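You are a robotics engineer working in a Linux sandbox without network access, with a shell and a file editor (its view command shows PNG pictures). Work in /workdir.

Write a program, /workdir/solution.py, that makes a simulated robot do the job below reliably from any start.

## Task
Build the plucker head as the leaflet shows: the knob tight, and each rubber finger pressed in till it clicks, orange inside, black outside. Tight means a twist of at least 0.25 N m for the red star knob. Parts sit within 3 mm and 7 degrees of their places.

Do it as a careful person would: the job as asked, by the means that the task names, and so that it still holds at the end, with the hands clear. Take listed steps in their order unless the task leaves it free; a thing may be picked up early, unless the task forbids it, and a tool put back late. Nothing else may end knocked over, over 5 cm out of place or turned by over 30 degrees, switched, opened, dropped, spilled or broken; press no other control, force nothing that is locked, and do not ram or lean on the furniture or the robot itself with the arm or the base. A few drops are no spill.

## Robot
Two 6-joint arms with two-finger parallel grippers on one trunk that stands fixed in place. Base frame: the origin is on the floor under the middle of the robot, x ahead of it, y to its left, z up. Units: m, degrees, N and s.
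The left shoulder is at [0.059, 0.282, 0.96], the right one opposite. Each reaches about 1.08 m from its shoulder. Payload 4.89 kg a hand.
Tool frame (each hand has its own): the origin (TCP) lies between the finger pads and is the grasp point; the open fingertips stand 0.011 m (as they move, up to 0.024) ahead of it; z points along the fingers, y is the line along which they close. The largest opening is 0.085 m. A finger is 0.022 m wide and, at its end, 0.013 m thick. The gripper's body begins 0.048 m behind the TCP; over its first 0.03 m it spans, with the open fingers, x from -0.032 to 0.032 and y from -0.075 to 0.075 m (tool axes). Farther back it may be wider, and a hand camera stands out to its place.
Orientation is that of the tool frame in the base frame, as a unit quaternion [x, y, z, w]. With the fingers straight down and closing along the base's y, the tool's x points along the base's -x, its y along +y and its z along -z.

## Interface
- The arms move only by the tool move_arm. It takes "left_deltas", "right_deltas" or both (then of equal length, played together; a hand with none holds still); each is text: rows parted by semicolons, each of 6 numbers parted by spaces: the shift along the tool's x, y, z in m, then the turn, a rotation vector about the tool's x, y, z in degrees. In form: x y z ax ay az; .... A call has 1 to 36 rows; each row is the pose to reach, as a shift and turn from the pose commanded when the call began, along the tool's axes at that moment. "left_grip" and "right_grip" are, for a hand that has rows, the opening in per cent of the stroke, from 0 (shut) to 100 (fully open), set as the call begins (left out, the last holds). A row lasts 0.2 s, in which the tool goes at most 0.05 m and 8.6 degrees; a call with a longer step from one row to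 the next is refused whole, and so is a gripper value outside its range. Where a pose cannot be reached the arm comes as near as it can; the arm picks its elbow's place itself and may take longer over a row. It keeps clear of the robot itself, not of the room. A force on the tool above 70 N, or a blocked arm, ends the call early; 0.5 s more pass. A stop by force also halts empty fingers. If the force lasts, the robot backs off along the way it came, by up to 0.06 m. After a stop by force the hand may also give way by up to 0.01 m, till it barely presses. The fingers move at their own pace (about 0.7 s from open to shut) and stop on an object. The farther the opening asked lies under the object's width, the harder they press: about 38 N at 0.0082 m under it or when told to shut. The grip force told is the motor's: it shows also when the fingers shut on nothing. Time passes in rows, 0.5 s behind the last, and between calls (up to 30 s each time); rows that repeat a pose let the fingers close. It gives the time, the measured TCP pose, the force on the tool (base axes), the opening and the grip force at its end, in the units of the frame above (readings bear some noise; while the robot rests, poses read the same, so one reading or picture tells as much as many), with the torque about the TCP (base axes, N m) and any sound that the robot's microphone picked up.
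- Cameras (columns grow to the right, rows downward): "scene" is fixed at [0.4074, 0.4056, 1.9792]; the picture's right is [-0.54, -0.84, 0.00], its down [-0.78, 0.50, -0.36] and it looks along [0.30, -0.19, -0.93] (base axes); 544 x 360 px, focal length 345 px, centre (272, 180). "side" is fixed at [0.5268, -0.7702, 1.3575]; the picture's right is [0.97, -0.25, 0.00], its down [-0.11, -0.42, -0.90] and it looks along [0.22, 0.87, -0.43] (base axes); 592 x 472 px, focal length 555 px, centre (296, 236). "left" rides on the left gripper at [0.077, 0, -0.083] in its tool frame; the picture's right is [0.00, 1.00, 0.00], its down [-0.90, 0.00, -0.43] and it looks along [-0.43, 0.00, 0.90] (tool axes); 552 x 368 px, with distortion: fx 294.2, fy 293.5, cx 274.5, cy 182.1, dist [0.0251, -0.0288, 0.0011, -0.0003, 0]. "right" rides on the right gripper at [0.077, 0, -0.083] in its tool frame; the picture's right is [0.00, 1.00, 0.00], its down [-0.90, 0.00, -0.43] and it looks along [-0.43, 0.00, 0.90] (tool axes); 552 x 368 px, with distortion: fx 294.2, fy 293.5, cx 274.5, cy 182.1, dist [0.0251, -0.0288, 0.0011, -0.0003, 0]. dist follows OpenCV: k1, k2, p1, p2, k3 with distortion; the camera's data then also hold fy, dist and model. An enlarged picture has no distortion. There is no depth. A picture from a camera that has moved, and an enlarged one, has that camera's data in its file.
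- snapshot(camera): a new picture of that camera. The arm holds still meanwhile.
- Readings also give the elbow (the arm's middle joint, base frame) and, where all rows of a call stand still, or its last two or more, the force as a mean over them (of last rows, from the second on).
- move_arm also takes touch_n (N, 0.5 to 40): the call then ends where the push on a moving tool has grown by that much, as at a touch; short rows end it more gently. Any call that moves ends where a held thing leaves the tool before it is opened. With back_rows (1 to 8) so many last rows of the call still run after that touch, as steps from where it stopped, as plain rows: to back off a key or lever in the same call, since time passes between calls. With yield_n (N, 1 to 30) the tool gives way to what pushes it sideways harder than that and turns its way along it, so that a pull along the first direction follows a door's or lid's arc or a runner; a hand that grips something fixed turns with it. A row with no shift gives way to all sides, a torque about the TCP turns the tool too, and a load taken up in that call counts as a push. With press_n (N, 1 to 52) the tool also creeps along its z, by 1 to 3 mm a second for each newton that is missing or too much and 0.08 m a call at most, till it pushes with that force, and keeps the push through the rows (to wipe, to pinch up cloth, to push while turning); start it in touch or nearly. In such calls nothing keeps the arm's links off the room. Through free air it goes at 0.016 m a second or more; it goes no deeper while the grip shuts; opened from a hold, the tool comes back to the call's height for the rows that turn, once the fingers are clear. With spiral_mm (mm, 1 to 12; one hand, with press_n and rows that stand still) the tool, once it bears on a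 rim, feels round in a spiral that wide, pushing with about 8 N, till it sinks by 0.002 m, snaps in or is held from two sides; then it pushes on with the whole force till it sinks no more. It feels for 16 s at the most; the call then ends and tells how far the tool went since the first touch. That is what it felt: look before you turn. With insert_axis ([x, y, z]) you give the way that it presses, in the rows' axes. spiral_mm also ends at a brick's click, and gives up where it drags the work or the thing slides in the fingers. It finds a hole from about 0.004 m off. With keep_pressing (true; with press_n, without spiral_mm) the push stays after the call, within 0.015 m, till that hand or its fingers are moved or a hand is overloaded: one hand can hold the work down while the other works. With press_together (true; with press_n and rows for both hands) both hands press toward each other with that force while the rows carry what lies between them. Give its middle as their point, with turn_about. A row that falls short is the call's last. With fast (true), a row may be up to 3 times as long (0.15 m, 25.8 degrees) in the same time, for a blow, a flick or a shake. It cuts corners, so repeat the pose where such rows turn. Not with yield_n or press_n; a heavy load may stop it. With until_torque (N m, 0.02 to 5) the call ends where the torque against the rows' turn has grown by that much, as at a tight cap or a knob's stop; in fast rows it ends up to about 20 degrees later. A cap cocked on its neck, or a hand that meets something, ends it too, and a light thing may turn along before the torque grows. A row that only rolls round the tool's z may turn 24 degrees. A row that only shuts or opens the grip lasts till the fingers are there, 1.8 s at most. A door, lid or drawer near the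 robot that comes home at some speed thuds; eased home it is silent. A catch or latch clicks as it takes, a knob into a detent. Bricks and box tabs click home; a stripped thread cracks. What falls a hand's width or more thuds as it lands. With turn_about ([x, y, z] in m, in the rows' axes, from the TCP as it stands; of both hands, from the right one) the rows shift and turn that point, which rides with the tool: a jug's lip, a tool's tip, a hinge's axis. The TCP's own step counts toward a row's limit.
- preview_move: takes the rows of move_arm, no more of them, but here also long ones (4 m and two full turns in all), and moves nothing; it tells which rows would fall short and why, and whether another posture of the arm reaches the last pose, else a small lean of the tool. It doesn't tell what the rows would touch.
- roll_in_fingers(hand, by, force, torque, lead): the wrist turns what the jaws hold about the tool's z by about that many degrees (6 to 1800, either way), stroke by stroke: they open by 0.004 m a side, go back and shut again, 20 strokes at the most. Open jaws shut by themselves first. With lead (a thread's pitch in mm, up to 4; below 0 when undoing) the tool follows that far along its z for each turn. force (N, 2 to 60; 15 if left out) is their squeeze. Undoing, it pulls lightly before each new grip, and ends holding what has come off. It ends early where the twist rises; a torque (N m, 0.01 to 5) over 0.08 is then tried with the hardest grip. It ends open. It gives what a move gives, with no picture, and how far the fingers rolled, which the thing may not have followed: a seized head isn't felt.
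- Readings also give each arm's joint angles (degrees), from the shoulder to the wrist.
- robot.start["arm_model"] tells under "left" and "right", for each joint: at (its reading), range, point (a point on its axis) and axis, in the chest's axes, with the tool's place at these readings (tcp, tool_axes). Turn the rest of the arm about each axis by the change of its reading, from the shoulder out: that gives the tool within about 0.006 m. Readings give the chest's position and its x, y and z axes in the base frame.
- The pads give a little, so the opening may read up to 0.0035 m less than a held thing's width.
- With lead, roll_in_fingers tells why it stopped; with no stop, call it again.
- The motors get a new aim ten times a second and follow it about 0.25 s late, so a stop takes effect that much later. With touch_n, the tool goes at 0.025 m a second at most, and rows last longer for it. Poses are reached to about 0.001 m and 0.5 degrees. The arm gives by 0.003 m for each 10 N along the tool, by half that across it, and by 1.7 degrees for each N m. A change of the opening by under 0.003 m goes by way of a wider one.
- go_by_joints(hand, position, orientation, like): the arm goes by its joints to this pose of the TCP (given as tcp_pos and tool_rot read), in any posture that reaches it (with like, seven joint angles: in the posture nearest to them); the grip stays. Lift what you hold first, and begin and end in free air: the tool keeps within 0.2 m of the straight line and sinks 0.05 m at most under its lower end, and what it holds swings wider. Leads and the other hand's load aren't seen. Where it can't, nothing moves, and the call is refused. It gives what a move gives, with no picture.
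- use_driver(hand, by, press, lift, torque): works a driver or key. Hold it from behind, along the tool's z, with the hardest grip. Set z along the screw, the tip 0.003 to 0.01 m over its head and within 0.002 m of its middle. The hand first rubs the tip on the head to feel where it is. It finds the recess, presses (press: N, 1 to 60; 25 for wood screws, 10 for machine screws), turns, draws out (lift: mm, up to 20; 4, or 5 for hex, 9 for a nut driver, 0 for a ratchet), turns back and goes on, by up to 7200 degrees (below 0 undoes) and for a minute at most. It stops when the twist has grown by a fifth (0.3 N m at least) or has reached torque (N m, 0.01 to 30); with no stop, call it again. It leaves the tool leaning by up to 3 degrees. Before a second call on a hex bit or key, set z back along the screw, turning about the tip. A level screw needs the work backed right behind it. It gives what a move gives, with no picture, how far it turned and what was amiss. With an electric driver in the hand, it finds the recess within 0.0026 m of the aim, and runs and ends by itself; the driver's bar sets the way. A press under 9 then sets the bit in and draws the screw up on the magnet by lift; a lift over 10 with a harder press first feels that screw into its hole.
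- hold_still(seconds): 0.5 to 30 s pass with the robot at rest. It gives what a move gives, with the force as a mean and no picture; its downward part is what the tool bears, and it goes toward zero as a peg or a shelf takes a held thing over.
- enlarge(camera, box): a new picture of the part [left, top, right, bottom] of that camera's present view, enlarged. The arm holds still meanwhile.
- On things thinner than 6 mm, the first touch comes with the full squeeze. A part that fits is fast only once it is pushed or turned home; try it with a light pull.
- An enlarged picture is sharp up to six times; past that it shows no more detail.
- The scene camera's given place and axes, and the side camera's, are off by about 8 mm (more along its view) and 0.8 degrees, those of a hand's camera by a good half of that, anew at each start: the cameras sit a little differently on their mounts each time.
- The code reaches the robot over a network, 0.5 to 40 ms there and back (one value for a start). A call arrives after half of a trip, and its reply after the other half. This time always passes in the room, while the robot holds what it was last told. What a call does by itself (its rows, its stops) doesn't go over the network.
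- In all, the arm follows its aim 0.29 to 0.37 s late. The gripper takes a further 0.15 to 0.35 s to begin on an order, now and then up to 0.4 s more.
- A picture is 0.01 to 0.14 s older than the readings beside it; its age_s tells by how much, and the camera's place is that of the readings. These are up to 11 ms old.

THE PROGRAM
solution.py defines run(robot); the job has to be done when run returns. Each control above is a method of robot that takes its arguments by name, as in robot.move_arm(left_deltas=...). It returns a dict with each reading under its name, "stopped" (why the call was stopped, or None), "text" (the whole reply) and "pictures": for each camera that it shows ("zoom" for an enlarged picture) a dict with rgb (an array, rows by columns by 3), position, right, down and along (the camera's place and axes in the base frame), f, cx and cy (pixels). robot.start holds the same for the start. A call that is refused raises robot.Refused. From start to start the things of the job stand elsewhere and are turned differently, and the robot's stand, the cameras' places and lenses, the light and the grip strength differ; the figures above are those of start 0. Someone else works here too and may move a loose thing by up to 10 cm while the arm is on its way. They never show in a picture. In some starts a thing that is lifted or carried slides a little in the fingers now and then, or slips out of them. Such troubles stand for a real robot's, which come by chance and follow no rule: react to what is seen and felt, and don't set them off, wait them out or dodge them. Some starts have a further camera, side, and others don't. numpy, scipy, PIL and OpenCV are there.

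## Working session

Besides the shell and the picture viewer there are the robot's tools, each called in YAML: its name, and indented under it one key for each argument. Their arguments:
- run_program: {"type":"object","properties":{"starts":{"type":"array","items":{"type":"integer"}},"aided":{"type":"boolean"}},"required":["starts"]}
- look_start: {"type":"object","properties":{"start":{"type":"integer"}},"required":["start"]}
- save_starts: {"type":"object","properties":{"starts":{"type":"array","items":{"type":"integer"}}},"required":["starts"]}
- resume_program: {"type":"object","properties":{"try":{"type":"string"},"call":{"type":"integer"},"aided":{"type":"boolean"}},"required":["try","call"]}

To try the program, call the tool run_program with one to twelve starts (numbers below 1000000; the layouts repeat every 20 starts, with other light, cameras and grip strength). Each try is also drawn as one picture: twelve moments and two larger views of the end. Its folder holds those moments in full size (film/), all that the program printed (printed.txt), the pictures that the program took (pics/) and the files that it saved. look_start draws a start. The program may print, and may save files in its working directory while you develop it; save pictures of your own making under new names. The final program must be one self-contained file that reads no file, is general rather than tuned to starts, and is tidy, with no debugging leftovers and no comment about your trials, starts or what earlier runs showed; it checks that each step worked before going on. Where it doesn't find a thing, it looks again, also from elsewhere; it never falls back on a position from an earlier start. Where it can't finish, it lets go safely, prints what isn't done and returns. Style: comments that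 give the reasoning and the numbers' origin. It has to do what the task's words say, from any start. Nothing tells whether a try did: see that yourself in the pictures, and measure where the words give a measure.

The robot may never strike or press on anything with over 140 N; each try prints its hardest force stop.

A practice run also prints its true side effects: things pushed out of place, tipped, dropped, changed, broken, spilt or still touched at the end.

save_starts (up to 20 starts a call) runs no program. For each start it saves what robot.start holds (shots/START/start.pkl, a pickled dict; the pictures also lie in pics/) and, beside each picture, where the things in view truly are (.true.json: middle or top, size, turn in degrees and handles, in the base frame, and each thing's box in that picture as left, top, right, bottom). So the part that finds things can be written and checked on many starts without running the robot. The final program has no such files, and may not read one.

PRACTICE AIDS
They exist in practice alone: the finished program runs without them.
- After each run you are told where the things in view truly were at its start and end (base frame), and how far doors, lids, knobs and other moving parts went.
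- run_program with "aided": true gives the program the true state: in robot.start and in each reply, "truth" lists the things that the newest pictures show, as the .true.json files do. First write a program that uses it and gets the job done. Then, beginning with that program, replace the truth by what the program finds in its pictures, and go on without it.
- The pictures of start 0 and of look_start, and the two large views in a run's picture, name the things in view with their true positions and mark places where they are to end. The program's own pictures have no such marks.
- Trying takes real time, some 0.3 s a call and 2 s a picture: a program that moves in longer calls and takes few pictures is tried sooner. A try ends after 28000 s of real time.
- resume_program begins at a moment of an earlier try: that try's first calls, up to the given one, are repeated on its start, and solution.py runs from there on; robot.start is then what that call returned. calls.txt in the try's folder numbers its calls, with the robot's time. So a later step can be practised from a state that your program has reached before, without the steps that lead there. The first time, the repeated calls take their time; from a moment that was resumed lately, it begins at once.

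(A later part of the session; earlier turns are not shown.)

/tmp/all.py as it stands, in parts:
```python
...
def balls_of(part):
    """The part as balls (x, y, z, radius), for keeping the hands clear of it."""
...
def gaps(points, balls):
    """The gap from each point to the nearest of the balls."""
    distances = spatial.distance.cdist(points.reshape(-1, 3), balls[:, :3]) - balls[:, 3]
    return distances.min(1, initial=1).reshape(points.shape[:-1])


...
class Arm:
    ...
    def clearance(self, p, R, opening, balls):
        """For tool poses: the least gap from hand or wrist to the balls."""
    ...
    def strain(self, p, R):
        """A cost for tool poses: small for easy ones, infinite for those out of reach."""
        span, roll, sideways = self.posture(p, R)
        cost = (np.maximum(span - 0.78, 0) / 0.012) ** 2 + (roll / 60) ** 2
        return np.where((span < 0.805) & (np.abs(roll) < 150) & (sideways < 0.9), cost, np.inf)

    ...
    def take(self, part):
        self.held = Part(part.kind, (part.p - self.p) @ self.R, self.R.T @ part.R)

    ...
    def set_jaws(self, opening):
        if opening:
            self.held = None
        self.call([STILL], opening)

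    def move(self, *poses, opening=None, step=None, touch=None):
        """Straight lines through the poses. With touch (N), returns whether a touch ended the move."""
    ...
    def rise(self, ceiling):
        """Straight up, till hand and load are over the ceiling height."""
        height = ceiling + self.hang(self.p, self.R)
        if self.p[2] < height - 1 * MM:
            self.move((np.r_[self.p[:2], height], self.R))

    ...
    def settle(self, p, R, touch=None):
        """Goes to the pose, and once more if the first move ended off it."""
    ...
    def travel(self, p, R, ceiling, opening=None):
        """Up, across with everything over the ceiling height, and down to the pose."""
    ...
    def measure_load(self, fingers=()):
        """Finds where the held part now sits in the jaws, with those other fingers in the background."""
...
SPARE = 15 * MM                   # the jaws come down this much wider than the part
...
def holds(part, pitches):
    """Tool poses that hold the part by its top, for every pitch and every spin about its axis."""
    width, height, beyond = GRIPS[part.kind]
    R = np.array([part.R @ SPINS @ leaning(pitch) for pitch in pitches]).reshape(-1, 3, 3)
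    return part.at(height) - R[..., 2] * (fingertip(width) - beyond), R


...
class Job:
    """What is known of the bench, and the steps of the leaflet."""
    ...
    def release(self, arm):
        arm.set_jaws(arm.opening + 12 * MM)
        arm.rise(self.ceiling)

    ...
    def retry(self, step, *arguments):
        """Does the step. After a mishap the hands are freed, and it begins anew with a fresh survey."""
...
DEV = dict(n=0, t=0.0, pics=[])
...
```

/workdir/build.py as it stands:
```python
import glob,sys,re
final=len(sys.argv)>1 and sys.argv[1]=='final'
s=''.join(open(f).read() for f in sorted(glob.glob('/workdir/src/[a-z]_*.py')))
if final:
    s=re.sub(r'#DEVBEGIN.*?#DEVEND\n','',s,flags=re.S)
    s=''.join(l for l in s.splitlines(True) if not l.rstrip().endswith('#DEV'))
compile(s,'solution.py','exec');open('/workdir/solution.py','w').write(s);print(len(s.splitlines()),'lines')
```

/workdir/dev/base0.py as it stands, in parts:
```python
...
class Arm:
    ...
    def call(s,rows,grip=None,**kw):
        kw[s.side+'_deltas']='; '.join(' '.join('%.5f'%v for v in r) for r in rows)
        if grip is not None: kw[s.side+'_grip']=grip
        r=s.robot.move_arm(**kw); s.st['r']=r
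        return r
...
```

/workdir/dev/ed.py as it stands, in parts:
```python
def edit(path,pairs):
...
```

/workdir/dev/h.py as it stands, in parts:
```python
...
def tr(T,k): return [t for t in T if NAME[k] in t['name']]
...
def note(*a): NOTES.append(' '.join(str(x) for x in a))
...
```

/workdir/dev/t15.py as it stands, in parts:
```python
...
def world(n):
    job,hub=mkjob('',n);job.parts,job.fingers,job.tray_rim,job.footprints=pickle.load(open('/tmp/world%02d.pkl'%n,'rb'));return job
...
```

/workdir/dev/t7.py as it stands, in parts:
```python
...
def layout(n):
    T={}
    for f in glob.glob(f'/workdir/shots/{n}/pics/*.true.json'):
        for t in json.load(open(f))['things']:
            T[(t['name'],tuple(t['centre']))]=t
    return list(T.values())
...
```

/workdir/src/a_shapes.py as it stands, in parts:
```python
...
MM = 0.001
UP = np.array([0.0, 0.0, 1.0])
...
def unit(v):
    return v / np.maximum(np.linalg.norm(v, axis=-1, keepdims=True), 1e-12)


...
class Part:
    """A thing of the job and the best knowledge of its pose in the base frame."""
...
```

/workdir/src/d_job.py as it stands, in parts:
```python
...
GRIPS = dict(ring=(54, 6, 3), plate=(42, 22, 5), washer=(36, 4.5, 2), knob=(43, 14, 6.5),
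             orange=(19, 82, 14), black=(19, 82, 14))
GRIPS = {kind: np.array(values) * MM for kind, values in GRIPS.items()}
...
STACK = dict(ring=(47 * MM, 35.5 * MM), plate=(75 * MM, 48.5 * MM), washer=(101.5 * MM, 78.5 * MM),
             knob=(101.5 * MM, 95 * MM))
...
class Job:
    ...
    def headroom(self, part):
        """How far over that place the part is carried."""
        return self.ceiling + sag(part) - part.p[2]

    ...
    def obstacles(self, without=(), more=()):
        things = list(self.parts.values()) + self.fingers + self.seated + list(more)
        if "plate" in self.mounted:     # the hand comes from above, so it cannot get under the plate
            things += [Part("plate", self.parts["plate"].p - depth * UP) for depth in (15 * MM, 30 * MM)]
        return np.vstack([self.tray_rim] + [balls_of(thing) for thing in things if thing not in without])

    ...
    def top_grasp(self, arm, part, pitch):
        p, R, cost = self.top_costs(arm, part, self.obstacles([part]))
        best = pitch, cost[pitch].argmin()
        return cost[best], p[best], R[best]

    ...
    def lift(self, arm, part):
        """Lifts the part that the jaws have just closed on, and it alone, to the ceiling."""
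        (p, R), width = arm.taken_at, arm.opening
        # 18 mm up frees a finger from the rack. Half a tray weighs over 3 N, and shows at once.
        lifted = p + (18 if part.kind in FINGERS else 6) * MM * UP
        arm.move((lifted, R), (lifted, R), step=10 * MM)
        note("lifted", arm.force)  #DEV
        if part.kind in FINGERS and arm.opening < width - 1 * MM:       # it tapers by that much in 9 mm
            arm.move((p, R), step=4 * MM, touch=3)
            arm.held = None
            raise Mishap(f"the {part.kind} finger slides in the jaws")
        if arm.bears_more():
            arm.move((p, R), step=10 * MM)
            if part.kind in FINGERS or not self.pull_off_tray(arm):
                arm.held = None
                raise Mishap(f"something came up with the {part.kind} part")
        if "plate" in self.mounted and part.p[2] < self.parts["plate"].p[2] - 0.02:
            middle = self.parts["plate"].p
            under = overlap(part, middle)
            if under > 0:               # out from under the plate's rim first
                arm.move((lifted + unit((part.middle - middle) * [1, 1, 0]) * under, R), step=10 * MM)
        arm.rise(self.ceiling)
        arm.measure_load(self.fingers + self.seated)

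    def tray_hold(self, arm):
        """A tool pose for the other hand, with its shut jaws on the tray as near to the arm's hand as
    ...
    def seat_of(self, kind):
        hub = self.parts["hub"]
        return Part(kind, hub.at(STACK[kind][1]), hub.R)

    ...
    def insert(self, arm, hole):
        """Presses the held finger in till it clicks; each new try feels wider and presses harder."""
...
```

View /workdir/runs/038_start6/film.png

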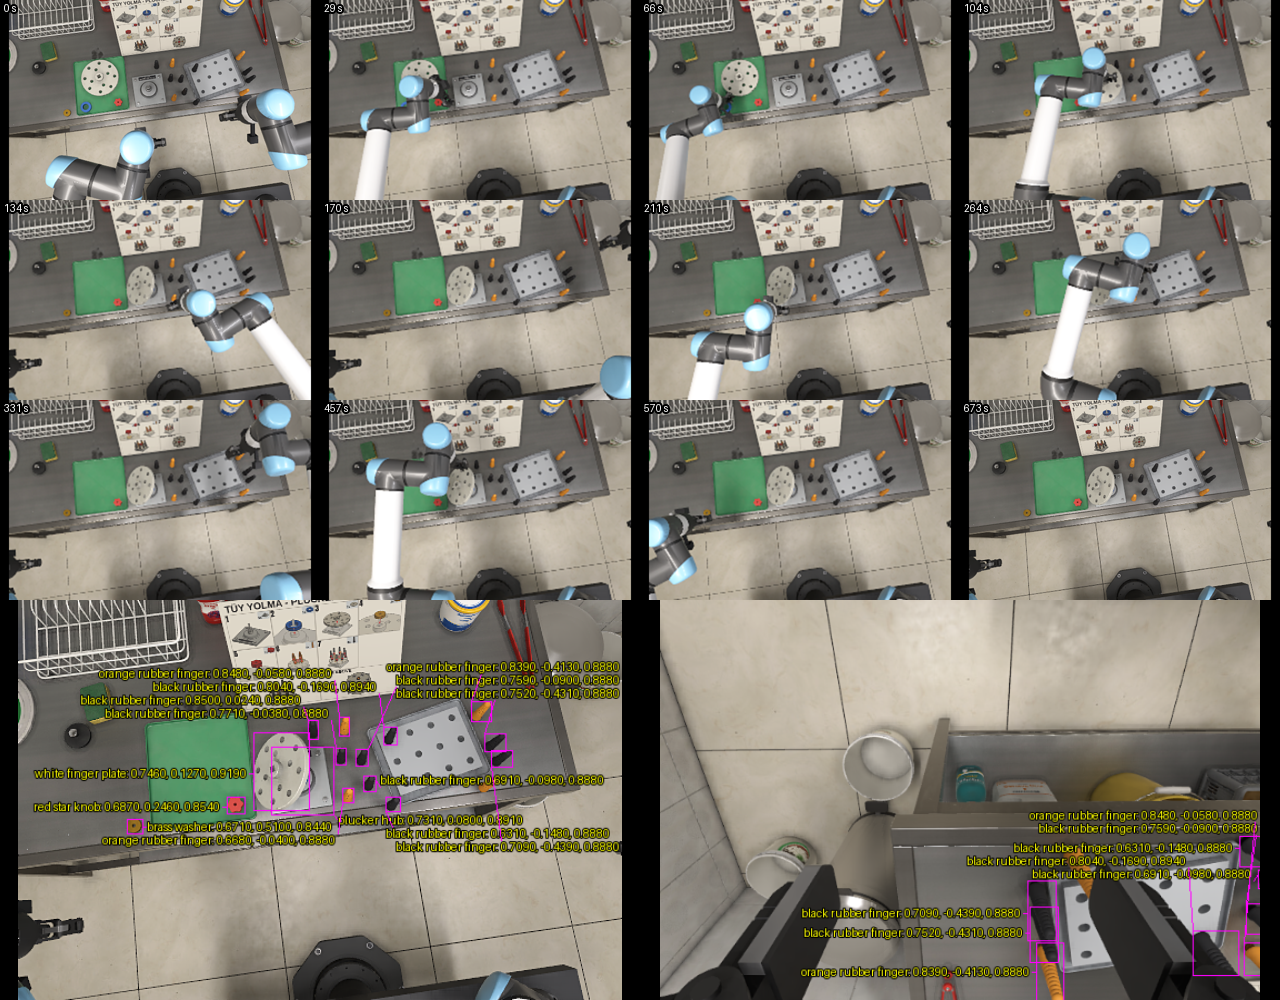

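```bash
cd /workdir && python3 - <<'E'
import sys
sys.path.insert(0,'dev')
from ed import edit
edit('src/d_job.py',[
('''        arm.rise(self.ceiling)
        arm.measure_load(self.fingers + self.seated)

    def tray_hold''','''        if part.kind in ("ring", "washer", "knob") and len(self.tray_rim):
            self.draw_inward(arm)
        arm.rise(self.ceiling)
        arm.measure_load(self.fingers + self.seated)

    def draw_inward(self, arm):
        """Takes a small part low over the bench towards the tray's middle, as far as the way is free:
        it lay near the bench's edge, and one that falls there from higher up can roll off."""
        balls, load = self.obstacles(), balls_of(arm.load())
        start = 14 * MM * UP            # which brings it 11 mm over the tray's rim
        way = (self.tray_rim[:, :3].mean(0) - arm.load().p) * [1, 1, 0]
        shifts = start + np.arange(0, min(np.linalg.norm(way), 0.15) + 1 * MM, 5 * MM)[:, None] * unit(way)
        p, R = arm.p + shifts, np.tile(arm.R, (len(shifts), 1, 1))
        gap = np.minimum(arm.clearance(p, R, arm.opening, balls),
                         (gaps(load[:, :3] + shifts[:, None], balls) - load[:, 3]).min(1))
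        free = np.cumprod((gap > 6 * MM) & (arm.strain(p + self.headroom(arm.load()) * UP, R) < 5)).sum()
        note("inward", free, len(p), gap[:3] * 1e3)  #DEV
        if free > 1:
            arm.move((p[0], arm.R), (p[free - 1], arm.R), step=20 * MM)

    def tray_hold'''),
])
E
python3 build.py
cat > dev/t20.py <<'E'
from t15 import *
import h
def one(n):
    job=world(n);L=layout(n);s='%2d '%n;hub=job.parts['hub']
    P={}
    for k in ('ring','washer','knob','plate'):
        t=tr(L,k)[0];P[k]=Part(k,np.array(t['centre'])-UP*dict(ring=.006,washer=.0045,knob=.0105,plate=.015)[k])
    for kind in ('ring','washer','knob'):
        job.parts={k:v for k,v in job.parts.items() if k in('hub','rack')};job.parts.update(P);job.mounted=['hub']
        for k in STACK:
            if k==kind: break
            job.parts[k]=job.seat_of(k);job.mounted.append(k)
        part=job.parts[kind];arm=job.left;c,p,R=job.top_grasp(arm,part,0)
        arm.p,arm.R,arm.opening=p,R,GRIPS[kind][0];arm.take(part);job.parts.pop(kind);arm.p=p+.006*UP
        got=[arm.p];arm.move=lambda *a,**k:got.append(a[-1][0])
        job.draw_inward(arm);s+='| %s %s -> %s '%(kind,np.round(p[:2]*1e3),np.round(got[-1][:2]*1e3))
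    return s
if __name__=='__main__':
    for n in [int(f[-6:-4]) for f in sorted(glob.glob('/tmp/world*.pkl'))]: print(one(n),flush=True)
E
cd dev; time python3 t20.py
```

```text
1668 lines
 1 | ring [687. 460.] -> [726. 429.] | washer [628. 368.] -> [778. 374.] | knob [653. 226.] -> [756. 335.] 
 2 | ring [736. 593.] -> [749. 535.] | washer [668. 421.] -> [773. 419.] | knob [637. 197.] -> [717. 324.] 
 3 | ring [819. 473.] -> [811. 414.] | washer [688.  94.] -> [763. 224.] | knob [671. 231.] -> [793. 275.] 
 4 | ring [687. 560.] -> [726. 529.] | washer [629. 399.] -> [766. 461.] | knob [668. 482.] -> [793. 474.] 
 5 | ring [700. 630.] -> [777. 519.] | washer [681. 274.] -> [791. 376.] | knob [907. 219.] -> [907. 219.] 
 6 | ring [687. 410.] -> [726. 379.] | washer [671. 510.] -> [755. 385.] | knob [687. 243.] -> [795. 325.] 
 7 | ring [687. 460.] -> [727. 429.] | washer [638. 527.] -> [746. 423.] | knob [687. 293.] -> [794. 375.] 
10 | ring [776. 464.] -> [781. 404.] | washer [620. 211.] -> [653. 223.] | knob [687. 193.] -> [789. 273.] 
11 | ring [737. 510.] -> [776. 479.] | washer [897. 622.] -> [859. 477.] | knob [682. 351.] -> [819. 413.] 
13 | ring [725. 489.] -> [763. 457.] | washer [719. 404.] -> [829. 401.] | knob [676. 199.] -> [767. 319.] 
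16 | ring [787. 460.] -> [826. 429.] | washer [802. 578.] -> [864. 441.] | knob [733. 276.] -> [861. 355.] 
17 | ring [791. 559.] -> [829. 527.] | washer [863. 682.] -> [885. 534.] | knob [768. 411.] -> [894. 473.] 
18 | ring [687. 460.] -> [726. 429.] | washer [627. 363.] -> [776. 376.] | knob [728. 198.] -> [779. 339.] 
19 | ring [704. 521.] -> [744. 435.] | washer [648. 341.] -> [792. 327.] | knob [630. 193.] -> [649. 209.] 
real	0m10.532s
user	0m8.015s
sys	0m1.781s
```

```bash
cd /workdir/dev && cat > /tmp/q.py <<'E'
import sys;sys.path.insert(0,'/workdir/dev')
from t20 import *
job=world(19)
print([ (f.kind,np.round(f.middle*1e3),round(f.tilt),round(f.share,2)) for f in job.fingers])
E
python3 /tmp/q.py
```

```text
[('orange', array([ 642., -156.,  889.]), 0, np.float64(0.95)), ('black', array([671., -88., 888.]), 0, np.float64(0.91)), ('orange', array([ 733., -433.,  888.]), 0, np.float64(0.9)), ('orange', array([634., -33., 889.]), 0, np.float64(0.9)), ('black', array([660., 142., 888.]), 0, np.float64(0.89)), ('black', array([ 625., -230.,  887.]), 0, np.float64(0.88)), ('black', array([ 824., -299.,  894.]), 1, np.float64(0.84)), ('orange', array([ 844., -474.,  889.]), 1, np.float64(0.83)), ('black', array([ 752., -117.,  888.]), 0, np.float64(0.81)), ('black', array([ 825., -359.,  894.]), 1, np.float64(0.8)), ('black', array([ 626., -332.,  887.]), 1, np.float64(0.8)), ('black', array([816., -91., 888.]), 0, np.float64(0.77))]
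```

```bash
cd /workdir && grep -n "roll" runs/038_start12/log.txt | cut -c1-420; grep -n "roll" -A3 runs/038_start12/calls.txt | tail -8; ls exp
```

```text
350: 350.4    . l n=0 roll p=[757.9  91.9 962. ] F=[ 0.1 -0.  -0. ] T=[0.01, 0.0, -0.02] o=61.3  ['fingers rolled: 1050.0', 'strokes: 7']
351: 418.3    . l n=0 roll p=[758.1  91.7 960.8] F=[-0.2  0.  -0.1] T=[0.0, -0.03, -0.02] o=61.8  ['fingers rolled: 900.0', 'strokes: 6']
352: 456.3    . l n=0 roll p=[757.9  91.7 960.9] F=[-0.1  0.2 -0. ] T=[0.02, 0.0, -0.01] o=60.8 the twist at the wrist rose to the torque asked for ['fingers rolled: 225.0', 'strokes: 4', 'stopped: the twist at the wrist rose to the torque asked for']
187:187 350.4 s roll_in_fingers
188:188 418.3 s roll_in_fingers
189:189 456.3 s roll_in_fingers
190-190 457.6 s move_arm
191-191 458.7 s move_arm
192-192 460.4 s move_arm
base.py
faults.py
```

```bash
cd /workdir && cat > solution.py <<'E'
def run(robot):
    r = robot.move_arm(left_deltas="0 0 0 0 0 0", left_grip=0)
    r = robot.hold_still(seconds=2)
    print("shut", r["left_opening"], r["left_torque"])
    total = 0
    for step in [0.5] * 16 + [2] * 14:
        robot.move_arm(left_deltas=f"0 0 0 0 0 {-step}")
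        r = robot.hold_still(seconds=0.6)
        total += step
        print(total, r["left_torque"][2], r["left_joint angles"][-1], round(r["left_opening"], 4))
E
```

```text
(no output)
```

resume_program:
  try: "038_start12"
  call: 189
  aided: true

```text
start 12: the program ran to its end; ended at 360 s after 62 calls; force stops 0; side effects: none; picture: runs/039_start12/film.png
truly, at the start (base frame, m): plucker hub middle [0.758, 0.092, 0.891], turned -103.0 degrees; blue seal ring middle [0.689, 0.456, 0.85], turned -90.0 degrees; white finger plate middle [0.834, 0.371, 0.859], turned -70.0 degrees; brass washer middle [0.696, 0.553, 0.844], turned -56.0 degrees; red star knob middle [0.669, 0.31, 0.855], turned -14.0 degrees; black rubber finger middle [0.7, -0.13, 0.894], turned -90.0 degrees; black rubber finger middle [0.645, -0.05, 0.888], turned -137.0 degrees; black rubber finger middle [0.643, -0.317, 0.888], turned 132.0 degrees; black rubber finger middle [0.644, -0.125, 0.888], turned -107.0 degrees; black rubber finger middle [0.783, -0.448, 0.888], turned 154.0 degrees; black rubber finger middle [0.785, -0.048, 0.888], turned -17.0 degrees; black rubber finger middle [0.621, -0.258, 0.888], turned 2.0 degrees; black rubber finger middle [0.91, -0.184, 0.855], turned 91.0 degrees; orange rubber finger middle [0.698, -0.066, 0.888], turned 117.0 degrees; orange rubber finger middle [0.625, 0.065, 0.888], turned 105.0 degrees; orange rubber finger middle [0.802, -0.387, 0.888], turned -19.0 degrees
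truly, at the end (base frame, m): plucker hub middle [0.758, 0.092, 0.891], turned -103.0 degrees; blue seal ring middle [0.758, 0.092, 0.882], turned -143.0 degrees; white finger plate middle [0.758, 0.092, 0.904], turned -101.0 degrees; brass washer middle [0.696, 0.553, 0.844], turned -56.0 degrees; red star knob middle [0.669, 0.31, 0.855], turned -14.0 degrees; black rubber finger middle [0.7, -0.13, 0.894], turned -90.0 degrees; black rubber finger middle [0.645, -0.05, 0.888], turned -137.0 degrees; black rubber finger middle [0.643, -0.317, 0.888], turned 132.0 degrees; black rubber finger middle [0.644, -0.125, 0.888], turned -107.0 degrees; black rubber finger middle [0.783, -0.448, 0.888], turned 154.0 degrees; black rubber finger middle [0.785, -0.048, 0.888], turned -17.0 degrees; black rubber finger middle [0.621, -0.258, 0.888], turned 2.0 degrees; black rubber finger middle [0.91, -0.184, 0.855], turned 91.0 degrees; orange rubber finger middle [0.698, -0.066, 0.888], turned 117.0 degrees; orange rubber finger middle [0.625, 0.065, 0.888], turned 105.0 degrees; orange rubber finger middle [0.802, -0.387, 0.888], turned -19.0 degrees
shut 0.0001 [0.01, 0.0, -0.01]
0.5 0.02 1.9 0.0001
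1.0 -0.01 2.4 0.0001
1.5 0.01 2.9 0.0001
2.0 0.0 3.4 0.0001
2.5 0.05 3.9 0.0001
3.0 0.01 4.4 0.0001
3.5 0.02 4.9 0.0001
4.0 0.0 5.4 0.0001
4.5 0.02 5.9 0.0001
5.0 0.0 6.4 0.0001
5.5 -0.05 6.9 0.0001
6.0 -0.01 7.4 0.0001
6.5 0.0 7.9 0.0001
7.0 -0.01 8.4 0.0001
7.5 0.01 8.9 0.0001
8.0 -0.04 9.4 0.0001
10.0 0.0 11.3 0.0001
12.0 0.02 13.3 0.0001
14.0 -0.02 15.4 0.0001
16.0 -0.01 17.5 0.0001
18.0 0.01 19.6 0.0001
20.0 0.01 21.5 0.0001
22.0 -0.02 23.5 0.0001
24.0 -0.05 25.4 0.0001
26.0 -0.01 27.4 0.0001
28.0 0.01 29.4 0.0001
30.0 0.01 31.4 0.0001
32.0 0.01 33.5 0.0001
34.0 0.04 35.6 0.0001
36.0 -0.03 37.6 0.0001
```

```bash
cd /workdir && cat > exp/torque.py <<'E'

# ---- practice only: how much twist undoes the tightened knob ----
def _build(self):
    for kind in STACK:
        self.retry(self.mount, kind)
    knob, arm = self.parts["knob"], self.left
    p, R = holds(Part("knob", knob.p), [0])
    best = arm.strain(p, R).argmin()
    arm.travel(p[best] + 0.02 * UP, R[best], self.ceiling, GRIPS["knob"][0] + SPARE)
    arm.settle(p[best], R[best])
    arm.set_jaws(0)
    out, total = [], 0
    for step in [0.5] * 12 + [2] * 14:
        arm.call([np.r_[0, 0, 0, 0, 0, -step]])
        r = self.robot.hold_still(seconds=0.6)
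        total += step
        out.append((total, r["left_torque"][2]))
    print("opening", arm.opening, "grip", r["left_grip_force"], "undo", out)
    arm.call([np.r_[0, 0, 0, 0, 0, 0]])
    self.release(arm)
Job.build = _build
E
python3 build.py && cat exp/torque.py >> solution.py
```

```text
1668 lines
```

run_program:
  starts: [1,10,17,5]
  aided: true

```text
start 1: the program ran to its end; ended at 439 s after 216 calls; force stops 0; side effects: none; picture: runs/040_start1/film.png
truly, at the start (base frame, m): plucker hub middle [0.73, 0.073, 0.891], turned -93.0 degrees; blue seal ring middle [0.687, 0.46, 0.85], turned -90.0 degrees; white finger plate middle [0.832, 0.375, 0.859], turned -70.0 degrees; brass washer middle [0.628, 0.368, 0.844], turned -127.0 degrees; red star knob middle [0.653, 0.226, 0.853], turned -38.0 degrees; black rubber finger middle [0.858, -0.017, 0.888], turned 137.0 degrees; black rubber finger middle [0.637, -0.243, 0.888], turned -113.0 degrees; black rubber finger middle [0.642, -0.347, 0.888], turned -161.0 degrees; black rubber finger middle [0.785, -0.369, 0.888], turned -24.0 degrees; black rubber finger middle [0.762, -0.31, 0.894], turned -90.0 degrees; black rubber finger middle [0.632, -0.079, 0.888], turned 79.0 degrees; black rubber finger middle [0.824, -0.19, 0.894], turned -90.0 degrees; black rubber finger middle [0.709, -0.076, 0.888], turned 6.0 degrees; orange rubber finger middle [0.835, -0.386, 0.888], turned -86.0 degrees; orange rubber finger middle [0.772, -0.075, 0.888], turned -137.0 degrees; orange rubber finger middle [0.762, -0.25, 0.894], turned -90.0 degrees
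truly, at the end (base frame, m): plucker hub middle [0.73, 0.073, 0.891], turned -93.0 degrees; blue seal ring middle [0.73, 0.074, 0.882], turned -143.0 degrees; white finger plate middle [0.729, 0.073, 0.903], turned -93.0 degrees; brass washer middle [0.729, 0.073, 0.923], turned -148.0 degrees; red star knob middle [0.73, 0.073, 0.938], turned -28.0 degrees; black rubber finger middle [0.858, -0.017, 0.888], turned 137.0 degrees; black rubber finger middle [0.637, -0.243, 0.888], turned -113.0 degrees; black rubber finger middle [0.642, -0.347, 0.888], turned -161.0 degrees; black rubber finger middle [0.785, -0.369, 0.888], turned -24.0 degrees; black rubber finger middle [0.762, -0.31, 0.894], turned -90.0 degrees; black rubber finger middle [0.632, -0.079, 0.888], turned 79.0 degrees; black rubber finger middle [0.824, -0.19, 0.894], turned -90.0 degrees; black rubber finger middle [0.709, -0.076, 0.888], turned 6.0 degrees; orange rubber finger middle [0.835, -0.386, 0.888], turned -86.0 degrees; orange rubber finger middle [0.772, -0.075, 0.888], turned -137.0 degrees; orange rubber finger middle [0.762, -0.25, 0.894], turned -90.0 degrees
opening 0.0407 grip 34.5 undo [(0.5, -0.12), (1.0, -0.36), (1.5, -0.2), (2.0, -0.35), (2.5, -0.15), (3.0, -0.38), (3.5, -0.1), (4.0, -0.34), (4.5, -0.35), (5.0, -0.32), (5.5, -0.22), (6.0, -0.13), (8.0, -0.3), (10.0, -0.18), (12.0, -0.1), (14.0, -0.14), (16.0, -0.2), (18.0, -0.21), (20.0, -0.08), (22.0, -0.11), (24.0, -0.11), (26.0, -0.06), (28.0, -0.11), (30.0, -0.06), (32.0, -0.09), (34.0, -0.05)]
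The plucker head is built.

start 10: the program ran to its end; ended at 473 s after 218 calls; force stops 0; side effects: none; picture: runs/040_start10/film.png
truly, at the start (base frame, m): plucker hub middle [0.704, -0.01, 0.891], turned -78.0 degrees; blue seal ring middle [0.776, 0.464, 0.846], turned -126.0 degrees; white finger plate middle [0.832, 0.275, 0.859], turned -70.0 degrees; brass washer middle [0.62, 0.211, 0.844], turned 152.0 degrees; red star knob middle [0.687, 0.193, 0.854], turned -90.0 degrees; black rubber finger middle [0.697, -0.231, 0.894], turned -78.0 degrees; black rubber finger middle [0.839, -0.464, 0.888], turned 39.0 degrees; black rubber finger middle [0.638, -0.397, 0.888], turned -17.0 degrees; black rubber finger middle [0.765, -0.142, 0.888], turned 64.0 degrees; black rubber finger middle [0.934, -0.336, 0.855], turned -76.0 degrees; black rubber finger middle [0.847, -0.074, 0.888], turned -56.0 degrees; black rubber finger middle [0.83, -0.264, 0.894], turned -78.0 degrees; black rubber finger middle [0.894, -0.148, 0.859], turned 115.0 degrees; orange rubber finger middle [0.624, -0.222, 0.888], turned -80.0 degrees; orange rubber finger middle [0.847, 0.061, 0.888], turned -98.0 degrees; orange rubber finger middle [0.63, -0.323, 0.888], turned 155.0 degrees
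truly, at the end (base frame, m): plucker hub middle [0.704, -0.01, 0.891], turned -78.0 degrees; blue seal ring middle [0.703, -0.01, 0.882], turned 166.0 degrees; white finger plate middle [0.703, -0.01, 0.904], turned -78.0 degrees; brass washer middle [0.705, -0.01, 0.923], turned 141.0 degrees; red star knob middle [0.704, -0.01, 0.938], turned -101.0 degrees; black rubber finger middle [0.697, -0.231, 0.894], turned -78.0 degrees; black rubber finger middle [0.839, -0.464, 0.888], turned 39.0 degrees; black rubber finger middle [0.638, -0.397, 0.888], turned -17.0 degrees; black rubber finger middle [0.765, -0.142, 0.888], turned 64.0 degrees; black rubber finger middle [0.934, -0.336, 0.855], turned -76.0 degrees; black rubber finger middle [0.847, -0.074, 0.888], turned -56.0 degrees; black rubber finger middle [0.83, -0.264, 0.894], turned -78.0 degrees; black rubber finger middle [0.894, -0.148, 0.859], turned 115.0 degrees; orange rubber finger middle [0.624, -0.222, 0.888], turned -80.0 degrees; orange rubber finger middle [0.847, 0.061, 0.888], turned -98.0 degrees; orange rubber finger middle [0.63, -0.323, 0.888], turned 155.0 degrees
opening 0.0418 grip 32.8 undo [(0.5, -0.27), (1.0, 0.0), (1.5, -0.17), (2.0, -0.05), (2.5, -0.27), (3.0, -0.06), (3.5, -0.26), (4.0, -0.25), (4.5, -0.24), (5.0, -0.1), (5.5, -0.06), (6.0, -0.18), (8.0, -0.21), (10.0, -0.08), (12.0, -0.15), (14.0, -0.13), (16.0, -0.09), (18.0, -0.12), (20.0, -0.12), (22.0, -0.06), (24.0, -0.11), (26.0, -0.05), (28.0, -0.02), (30.0, -0.07), (32.0, 0.01), (34.0, -0.05)]
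The plucker head is built.

start 17: the program ran to its end; ended at 458 s after 205 calls; force stops 0; side effects: none; picture: runs/040_start17/film.png
truly, at the start (base frame, m): plucker hub middle [0.905, 0.212, 0.891], turned 110.0 degrees; blue seal ring middle [0.791, 0.559, 0.85], turned -91.0 degrees; white finger plate middle [0.933, 0.47, 0.859], turned -71.0 degrees; brass washer middle [0.863, 0.682, 0.844], turned -155.0 degrees; red star knob middle [0.768, 0.411, 0.855], turned -104.0 degrees; black rubber finger middle [0.8, -0.03, 0.894], turned -90.0 degrees; black rubber finger middle [0.739, -0.018, 0.888], turned -160.0 degrees; black rubber finger middle [0.785, 0.041, 0.888], turned -7.0 degrees; black rubber finger middle [0.875, 0.04, 0.888], turned -179.0 degrees; black rubber finger middle [0.912, -0.294, 0.889], turned -170.0 degrees; black rubber finger middle [0.742, -0.085, 0.888], turned -52.0 degrees; black rubber finger middle [0.922, 0.061, 0.888], turned -98.0 degrees; black rubber finger middle [0.808, -0.288, 0.888], turned -145.0 degrees; orange rubber finger middle [0.725, -0.147, 0.888], turned 173.0 degrees; orange rubber finger middle [0.739, -0.285, 0.888], turned 58.0 degrees; orange rubber finger middle [0.725, -0.199, 0.888], turned -146.0 degrees
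truly, at the end (base frame, m): plucker hub middle [0.905, 0.212, 0.891], turned 110.0 degrees; blue seal ring middle [0.905, 0.212, 0.882], turned -121.0 degrees; white finger plate middle [0.905, 0.212, 0.903], turned -70.0 degrees; brass washer middle [0.904, 0.212, 0.923], turned 168.0 degrees; red star knob middle [0.905, 0.212, 0.938], turned -178.0 degrees; black rubber finger middle [0.8, -0.03, 0.894], turned -90.0 degrees; black rubber finger middle [0.739, -0.018, 0.888], turned -160.0 degrees; black rubber finger middle [0.785, 0.041, 0.888], turned -7.0 degrees; black rubber finger middle [0.875, 0.04, 0.888], turned -179.0 degrees; black rubber finger middle [0.912, -0.294, 0.889], turned -170.0 degrees; black rubber finger middle [0.742, -0.085, 0.888], turned -52.0 degrees; black rubber finger middle [0.922, 0.061, 0.888], turned -98.0 degrees; black rubber finger middle [0.808, -0.288, 0.888], turned -145.0 degrees; orange rubber finger middle [0.725, -0.147, 0.888], turned 173.0 degrees; orange rubber finger middle [0.739, -0.285, 0.888], turned 58.0 degrees; orange rubber finger middle [0.725, -0.199, 0.888], turned -146.0 degrees
opening 0.0417 grip 42.3 undo [(0.5, -0.2), (1.0, -0.38), (1.5, -0.26), (2.0, -0.21), (2.5, -0.1), (3.0, -0.22), (3.5, -0.19), (4.0, -0.23), (4.5, -0.11), (5.0, -0.23), (5.5, -0.21), (6.0, -0.05), (8.0, -0.18), (10.0, -0.23), (12.0, -0.28), (14.0, -0.29), (16.0, -0.23), (18.0, -0.05), (20.0, -0.08), (22.0, -0.09), (24.0, -0.11), (26.0, -0.04), (28.0, -0.09), (30.0, -0.06), (32.0, -0.06), (34.0, -0.07)]
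The plucker head is built.

start 5: the program ran to its end; ended at 445 s after 206 calls; force stops 0; side effects: none; picture: runs/040_start5/film.png
truly, at the start (base frame, m): plucker hub middle [0.779, 0.113, 0.891], turned -174.0 degrees; blue seal ring middle [0.7, 0.63, 0.846], turned 146.0 degrees; white finger plate middle [0.882, 0.425, 0.859], turned -70.0 degrees; brass washer middle [0.681, 0.274, 0.844], turned 169.0 degrees; red star knob middle [0.907, 0.219, 0.85], turned -85.0 degrees; black rubber finger middle [0.676, -0.245, 0.888], turned 139.0 degrees; black rubber finger middle [0.96, -0.158, 0.855], turned 88.0 degrees; black rubber finger middle [0.674, -0.162, 0.888], turned -123.0 degrees; black rubber finger middle [0.812, -0.14, 0.894], turned -90.0 degrees; black rubber finger middle [0.795, -0.358, 0.888], turned 92.0 degrees; black rubber finger middle [0.826, 0.248, 0.888], turned -107.0 degrees; black rubber finger middle [0.905, 0.017, 0.888], turned -8.0 degrees; black rubber finger middle [0.809, -0.011, 0.888], turned 15.0 degrees; orange rubber finger middle [0.738, -0.382, 0.888], turned -99.0 degrees; orange rubber finger middle [0.904, 0.139, 0.888], turned 95.0 degrees; orange rubber finger middle [0.712, -0.332, 0.888], turned 119.0 degrees
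truly, at the end (base frame, m): plucker hub middle [0.779, 0.113, 0.891], turned -174.0 degrees; blue seal ring middle [0.78, 0.112, 0.882], turned 101.0 degrees; white finger plate middle [0.779, 0.112, 0.903], turned -84.0 degrees; brass washer middle [0.78, 0.113, 0.923], turned 146.0 degrees; red star knob middle [0.779, 0.113, 0.938], turned -148.0 degrees; black rubber finger middle [0.676, -0.245, 0.888], turned 139.0 degrees; black rubber finger middle [0.96, -0.158, 0.855], turned 88.0 degrees; black rubber finger middle [0.674, -0.162, 0.888], turned -123.0 degrees; black rubber finger middle [0.812, -0.14, 0.894], turned -90.0 degrees; black rubber finger middle [0.795, -0.358, 0.888], turned 92.0 degrees; black rubber finger middle [0.826, 0.248, 0.888], turned -107.0 degrees; black rubber finger middle [0.905, 0.017, 0.888], turned -8.0 degrees; black rubber finger middle [0.809, -0.011, 0.888], turned 15.0 degrees; orange rubber finger middle [0.738, -0.382, 0.888], turned -99.0 degrees; orange rubber finger middle [0.904, 0.139, 0.888], turned 95.0 degrees; orange rubber finger middle [0.712, -0.332, 0.888], turned 119.0 degrees
opening 0.0409 grip 23.0 undo [(0.5, 0.07), (1.0, -0.04), (1.5, 0.04), (2.0, -0.1), (2.5, -0.15), (3.0, 0.08), (3.5, -0.03), (4.0, -0.02), (4.5, -0.03), (5.0, -0.04), (5.5, 0.03), (6.0, -0.03), (8.0, 0.02), (10.0, -0.01), (12.0, -0.26), (14.0, -0.27), (16.0, -0.37), (18.0, -0.37), (20.0, -0.33), (22.0, -0.27), (24.0, -0.21), (26.0, -0.14), (28.0, -0.25), (30.0, -0.21), (32.0, -0.13), (34.0, -0.08)]
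The plucker head is built.
```

```bash
cd /workdir; ls; wc -l src/*.py; cat exp/torque.py; cat build.py
```

```text
build.py
dev
exp
lf.sh
lg.sh
mont.py
pics
runs
shots
solution.py
src
src_v1
src_v2
src_v3
src_v4
src_v5
start0
  191 src/a_shapes.py
  306 src/b_vision.py
  346 src/c_arm.py
  800 src/d_job.py
   25 src/z_dev.py
 1668 total

# ---- practice only: how much twist undoes the tightened knob ----
def _build(self):
    for kind in STACK:
        self.retry(self.mount, kind)
    knob, arm = self.parts["knob"], self.left
    p, R = holds(Part("knob", knob.p), [0])
    best = arm.strain(p, R).argmin()
    arm.travel(p[best] + 0.02 * UP, R[best], self.ceiling, GRIPS["knob"][0] + SPARE)
    arm.settle(p[best], R[best])
    arm.set_jaws(0)
    out, total = [], 0
    for step in [0.5] * 12 + [2] * 14:
        arm.call([np.r_[0, 0, 0, 0, 0, -step]])
        r = self.robot.hold_still(seconds=0.6)
        total += step
        out.append((total, r["left_torque"][2]))
    print("opening", arm.opening, "grip", r["left_grip_force"], "undo", out)
    arm.call([np.r_[0, 0, 0, 0, 0, 0]])
    self.release(arm)
Job.build = _build
import glob,sys,re
final=len(sys.argv)>1 and sys.argv[1]=='final'
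s=''.join(open(f).read() for f in sorted(glob.glob('/workdir/src/[a-z]_*.py')))
if final:
    s=re.sub(r'#DEVBEGIN.*?#DEVEND\n','',s,flags=re.S)
    s=''.join(l for l in s.splitlines(True) if not l.rstrip().endswith('#DEV'))
compile(s,'solution.py','exec');open('/workdir/solution.py','w').write(s);print(len(s.splitlines()),'lines')
```

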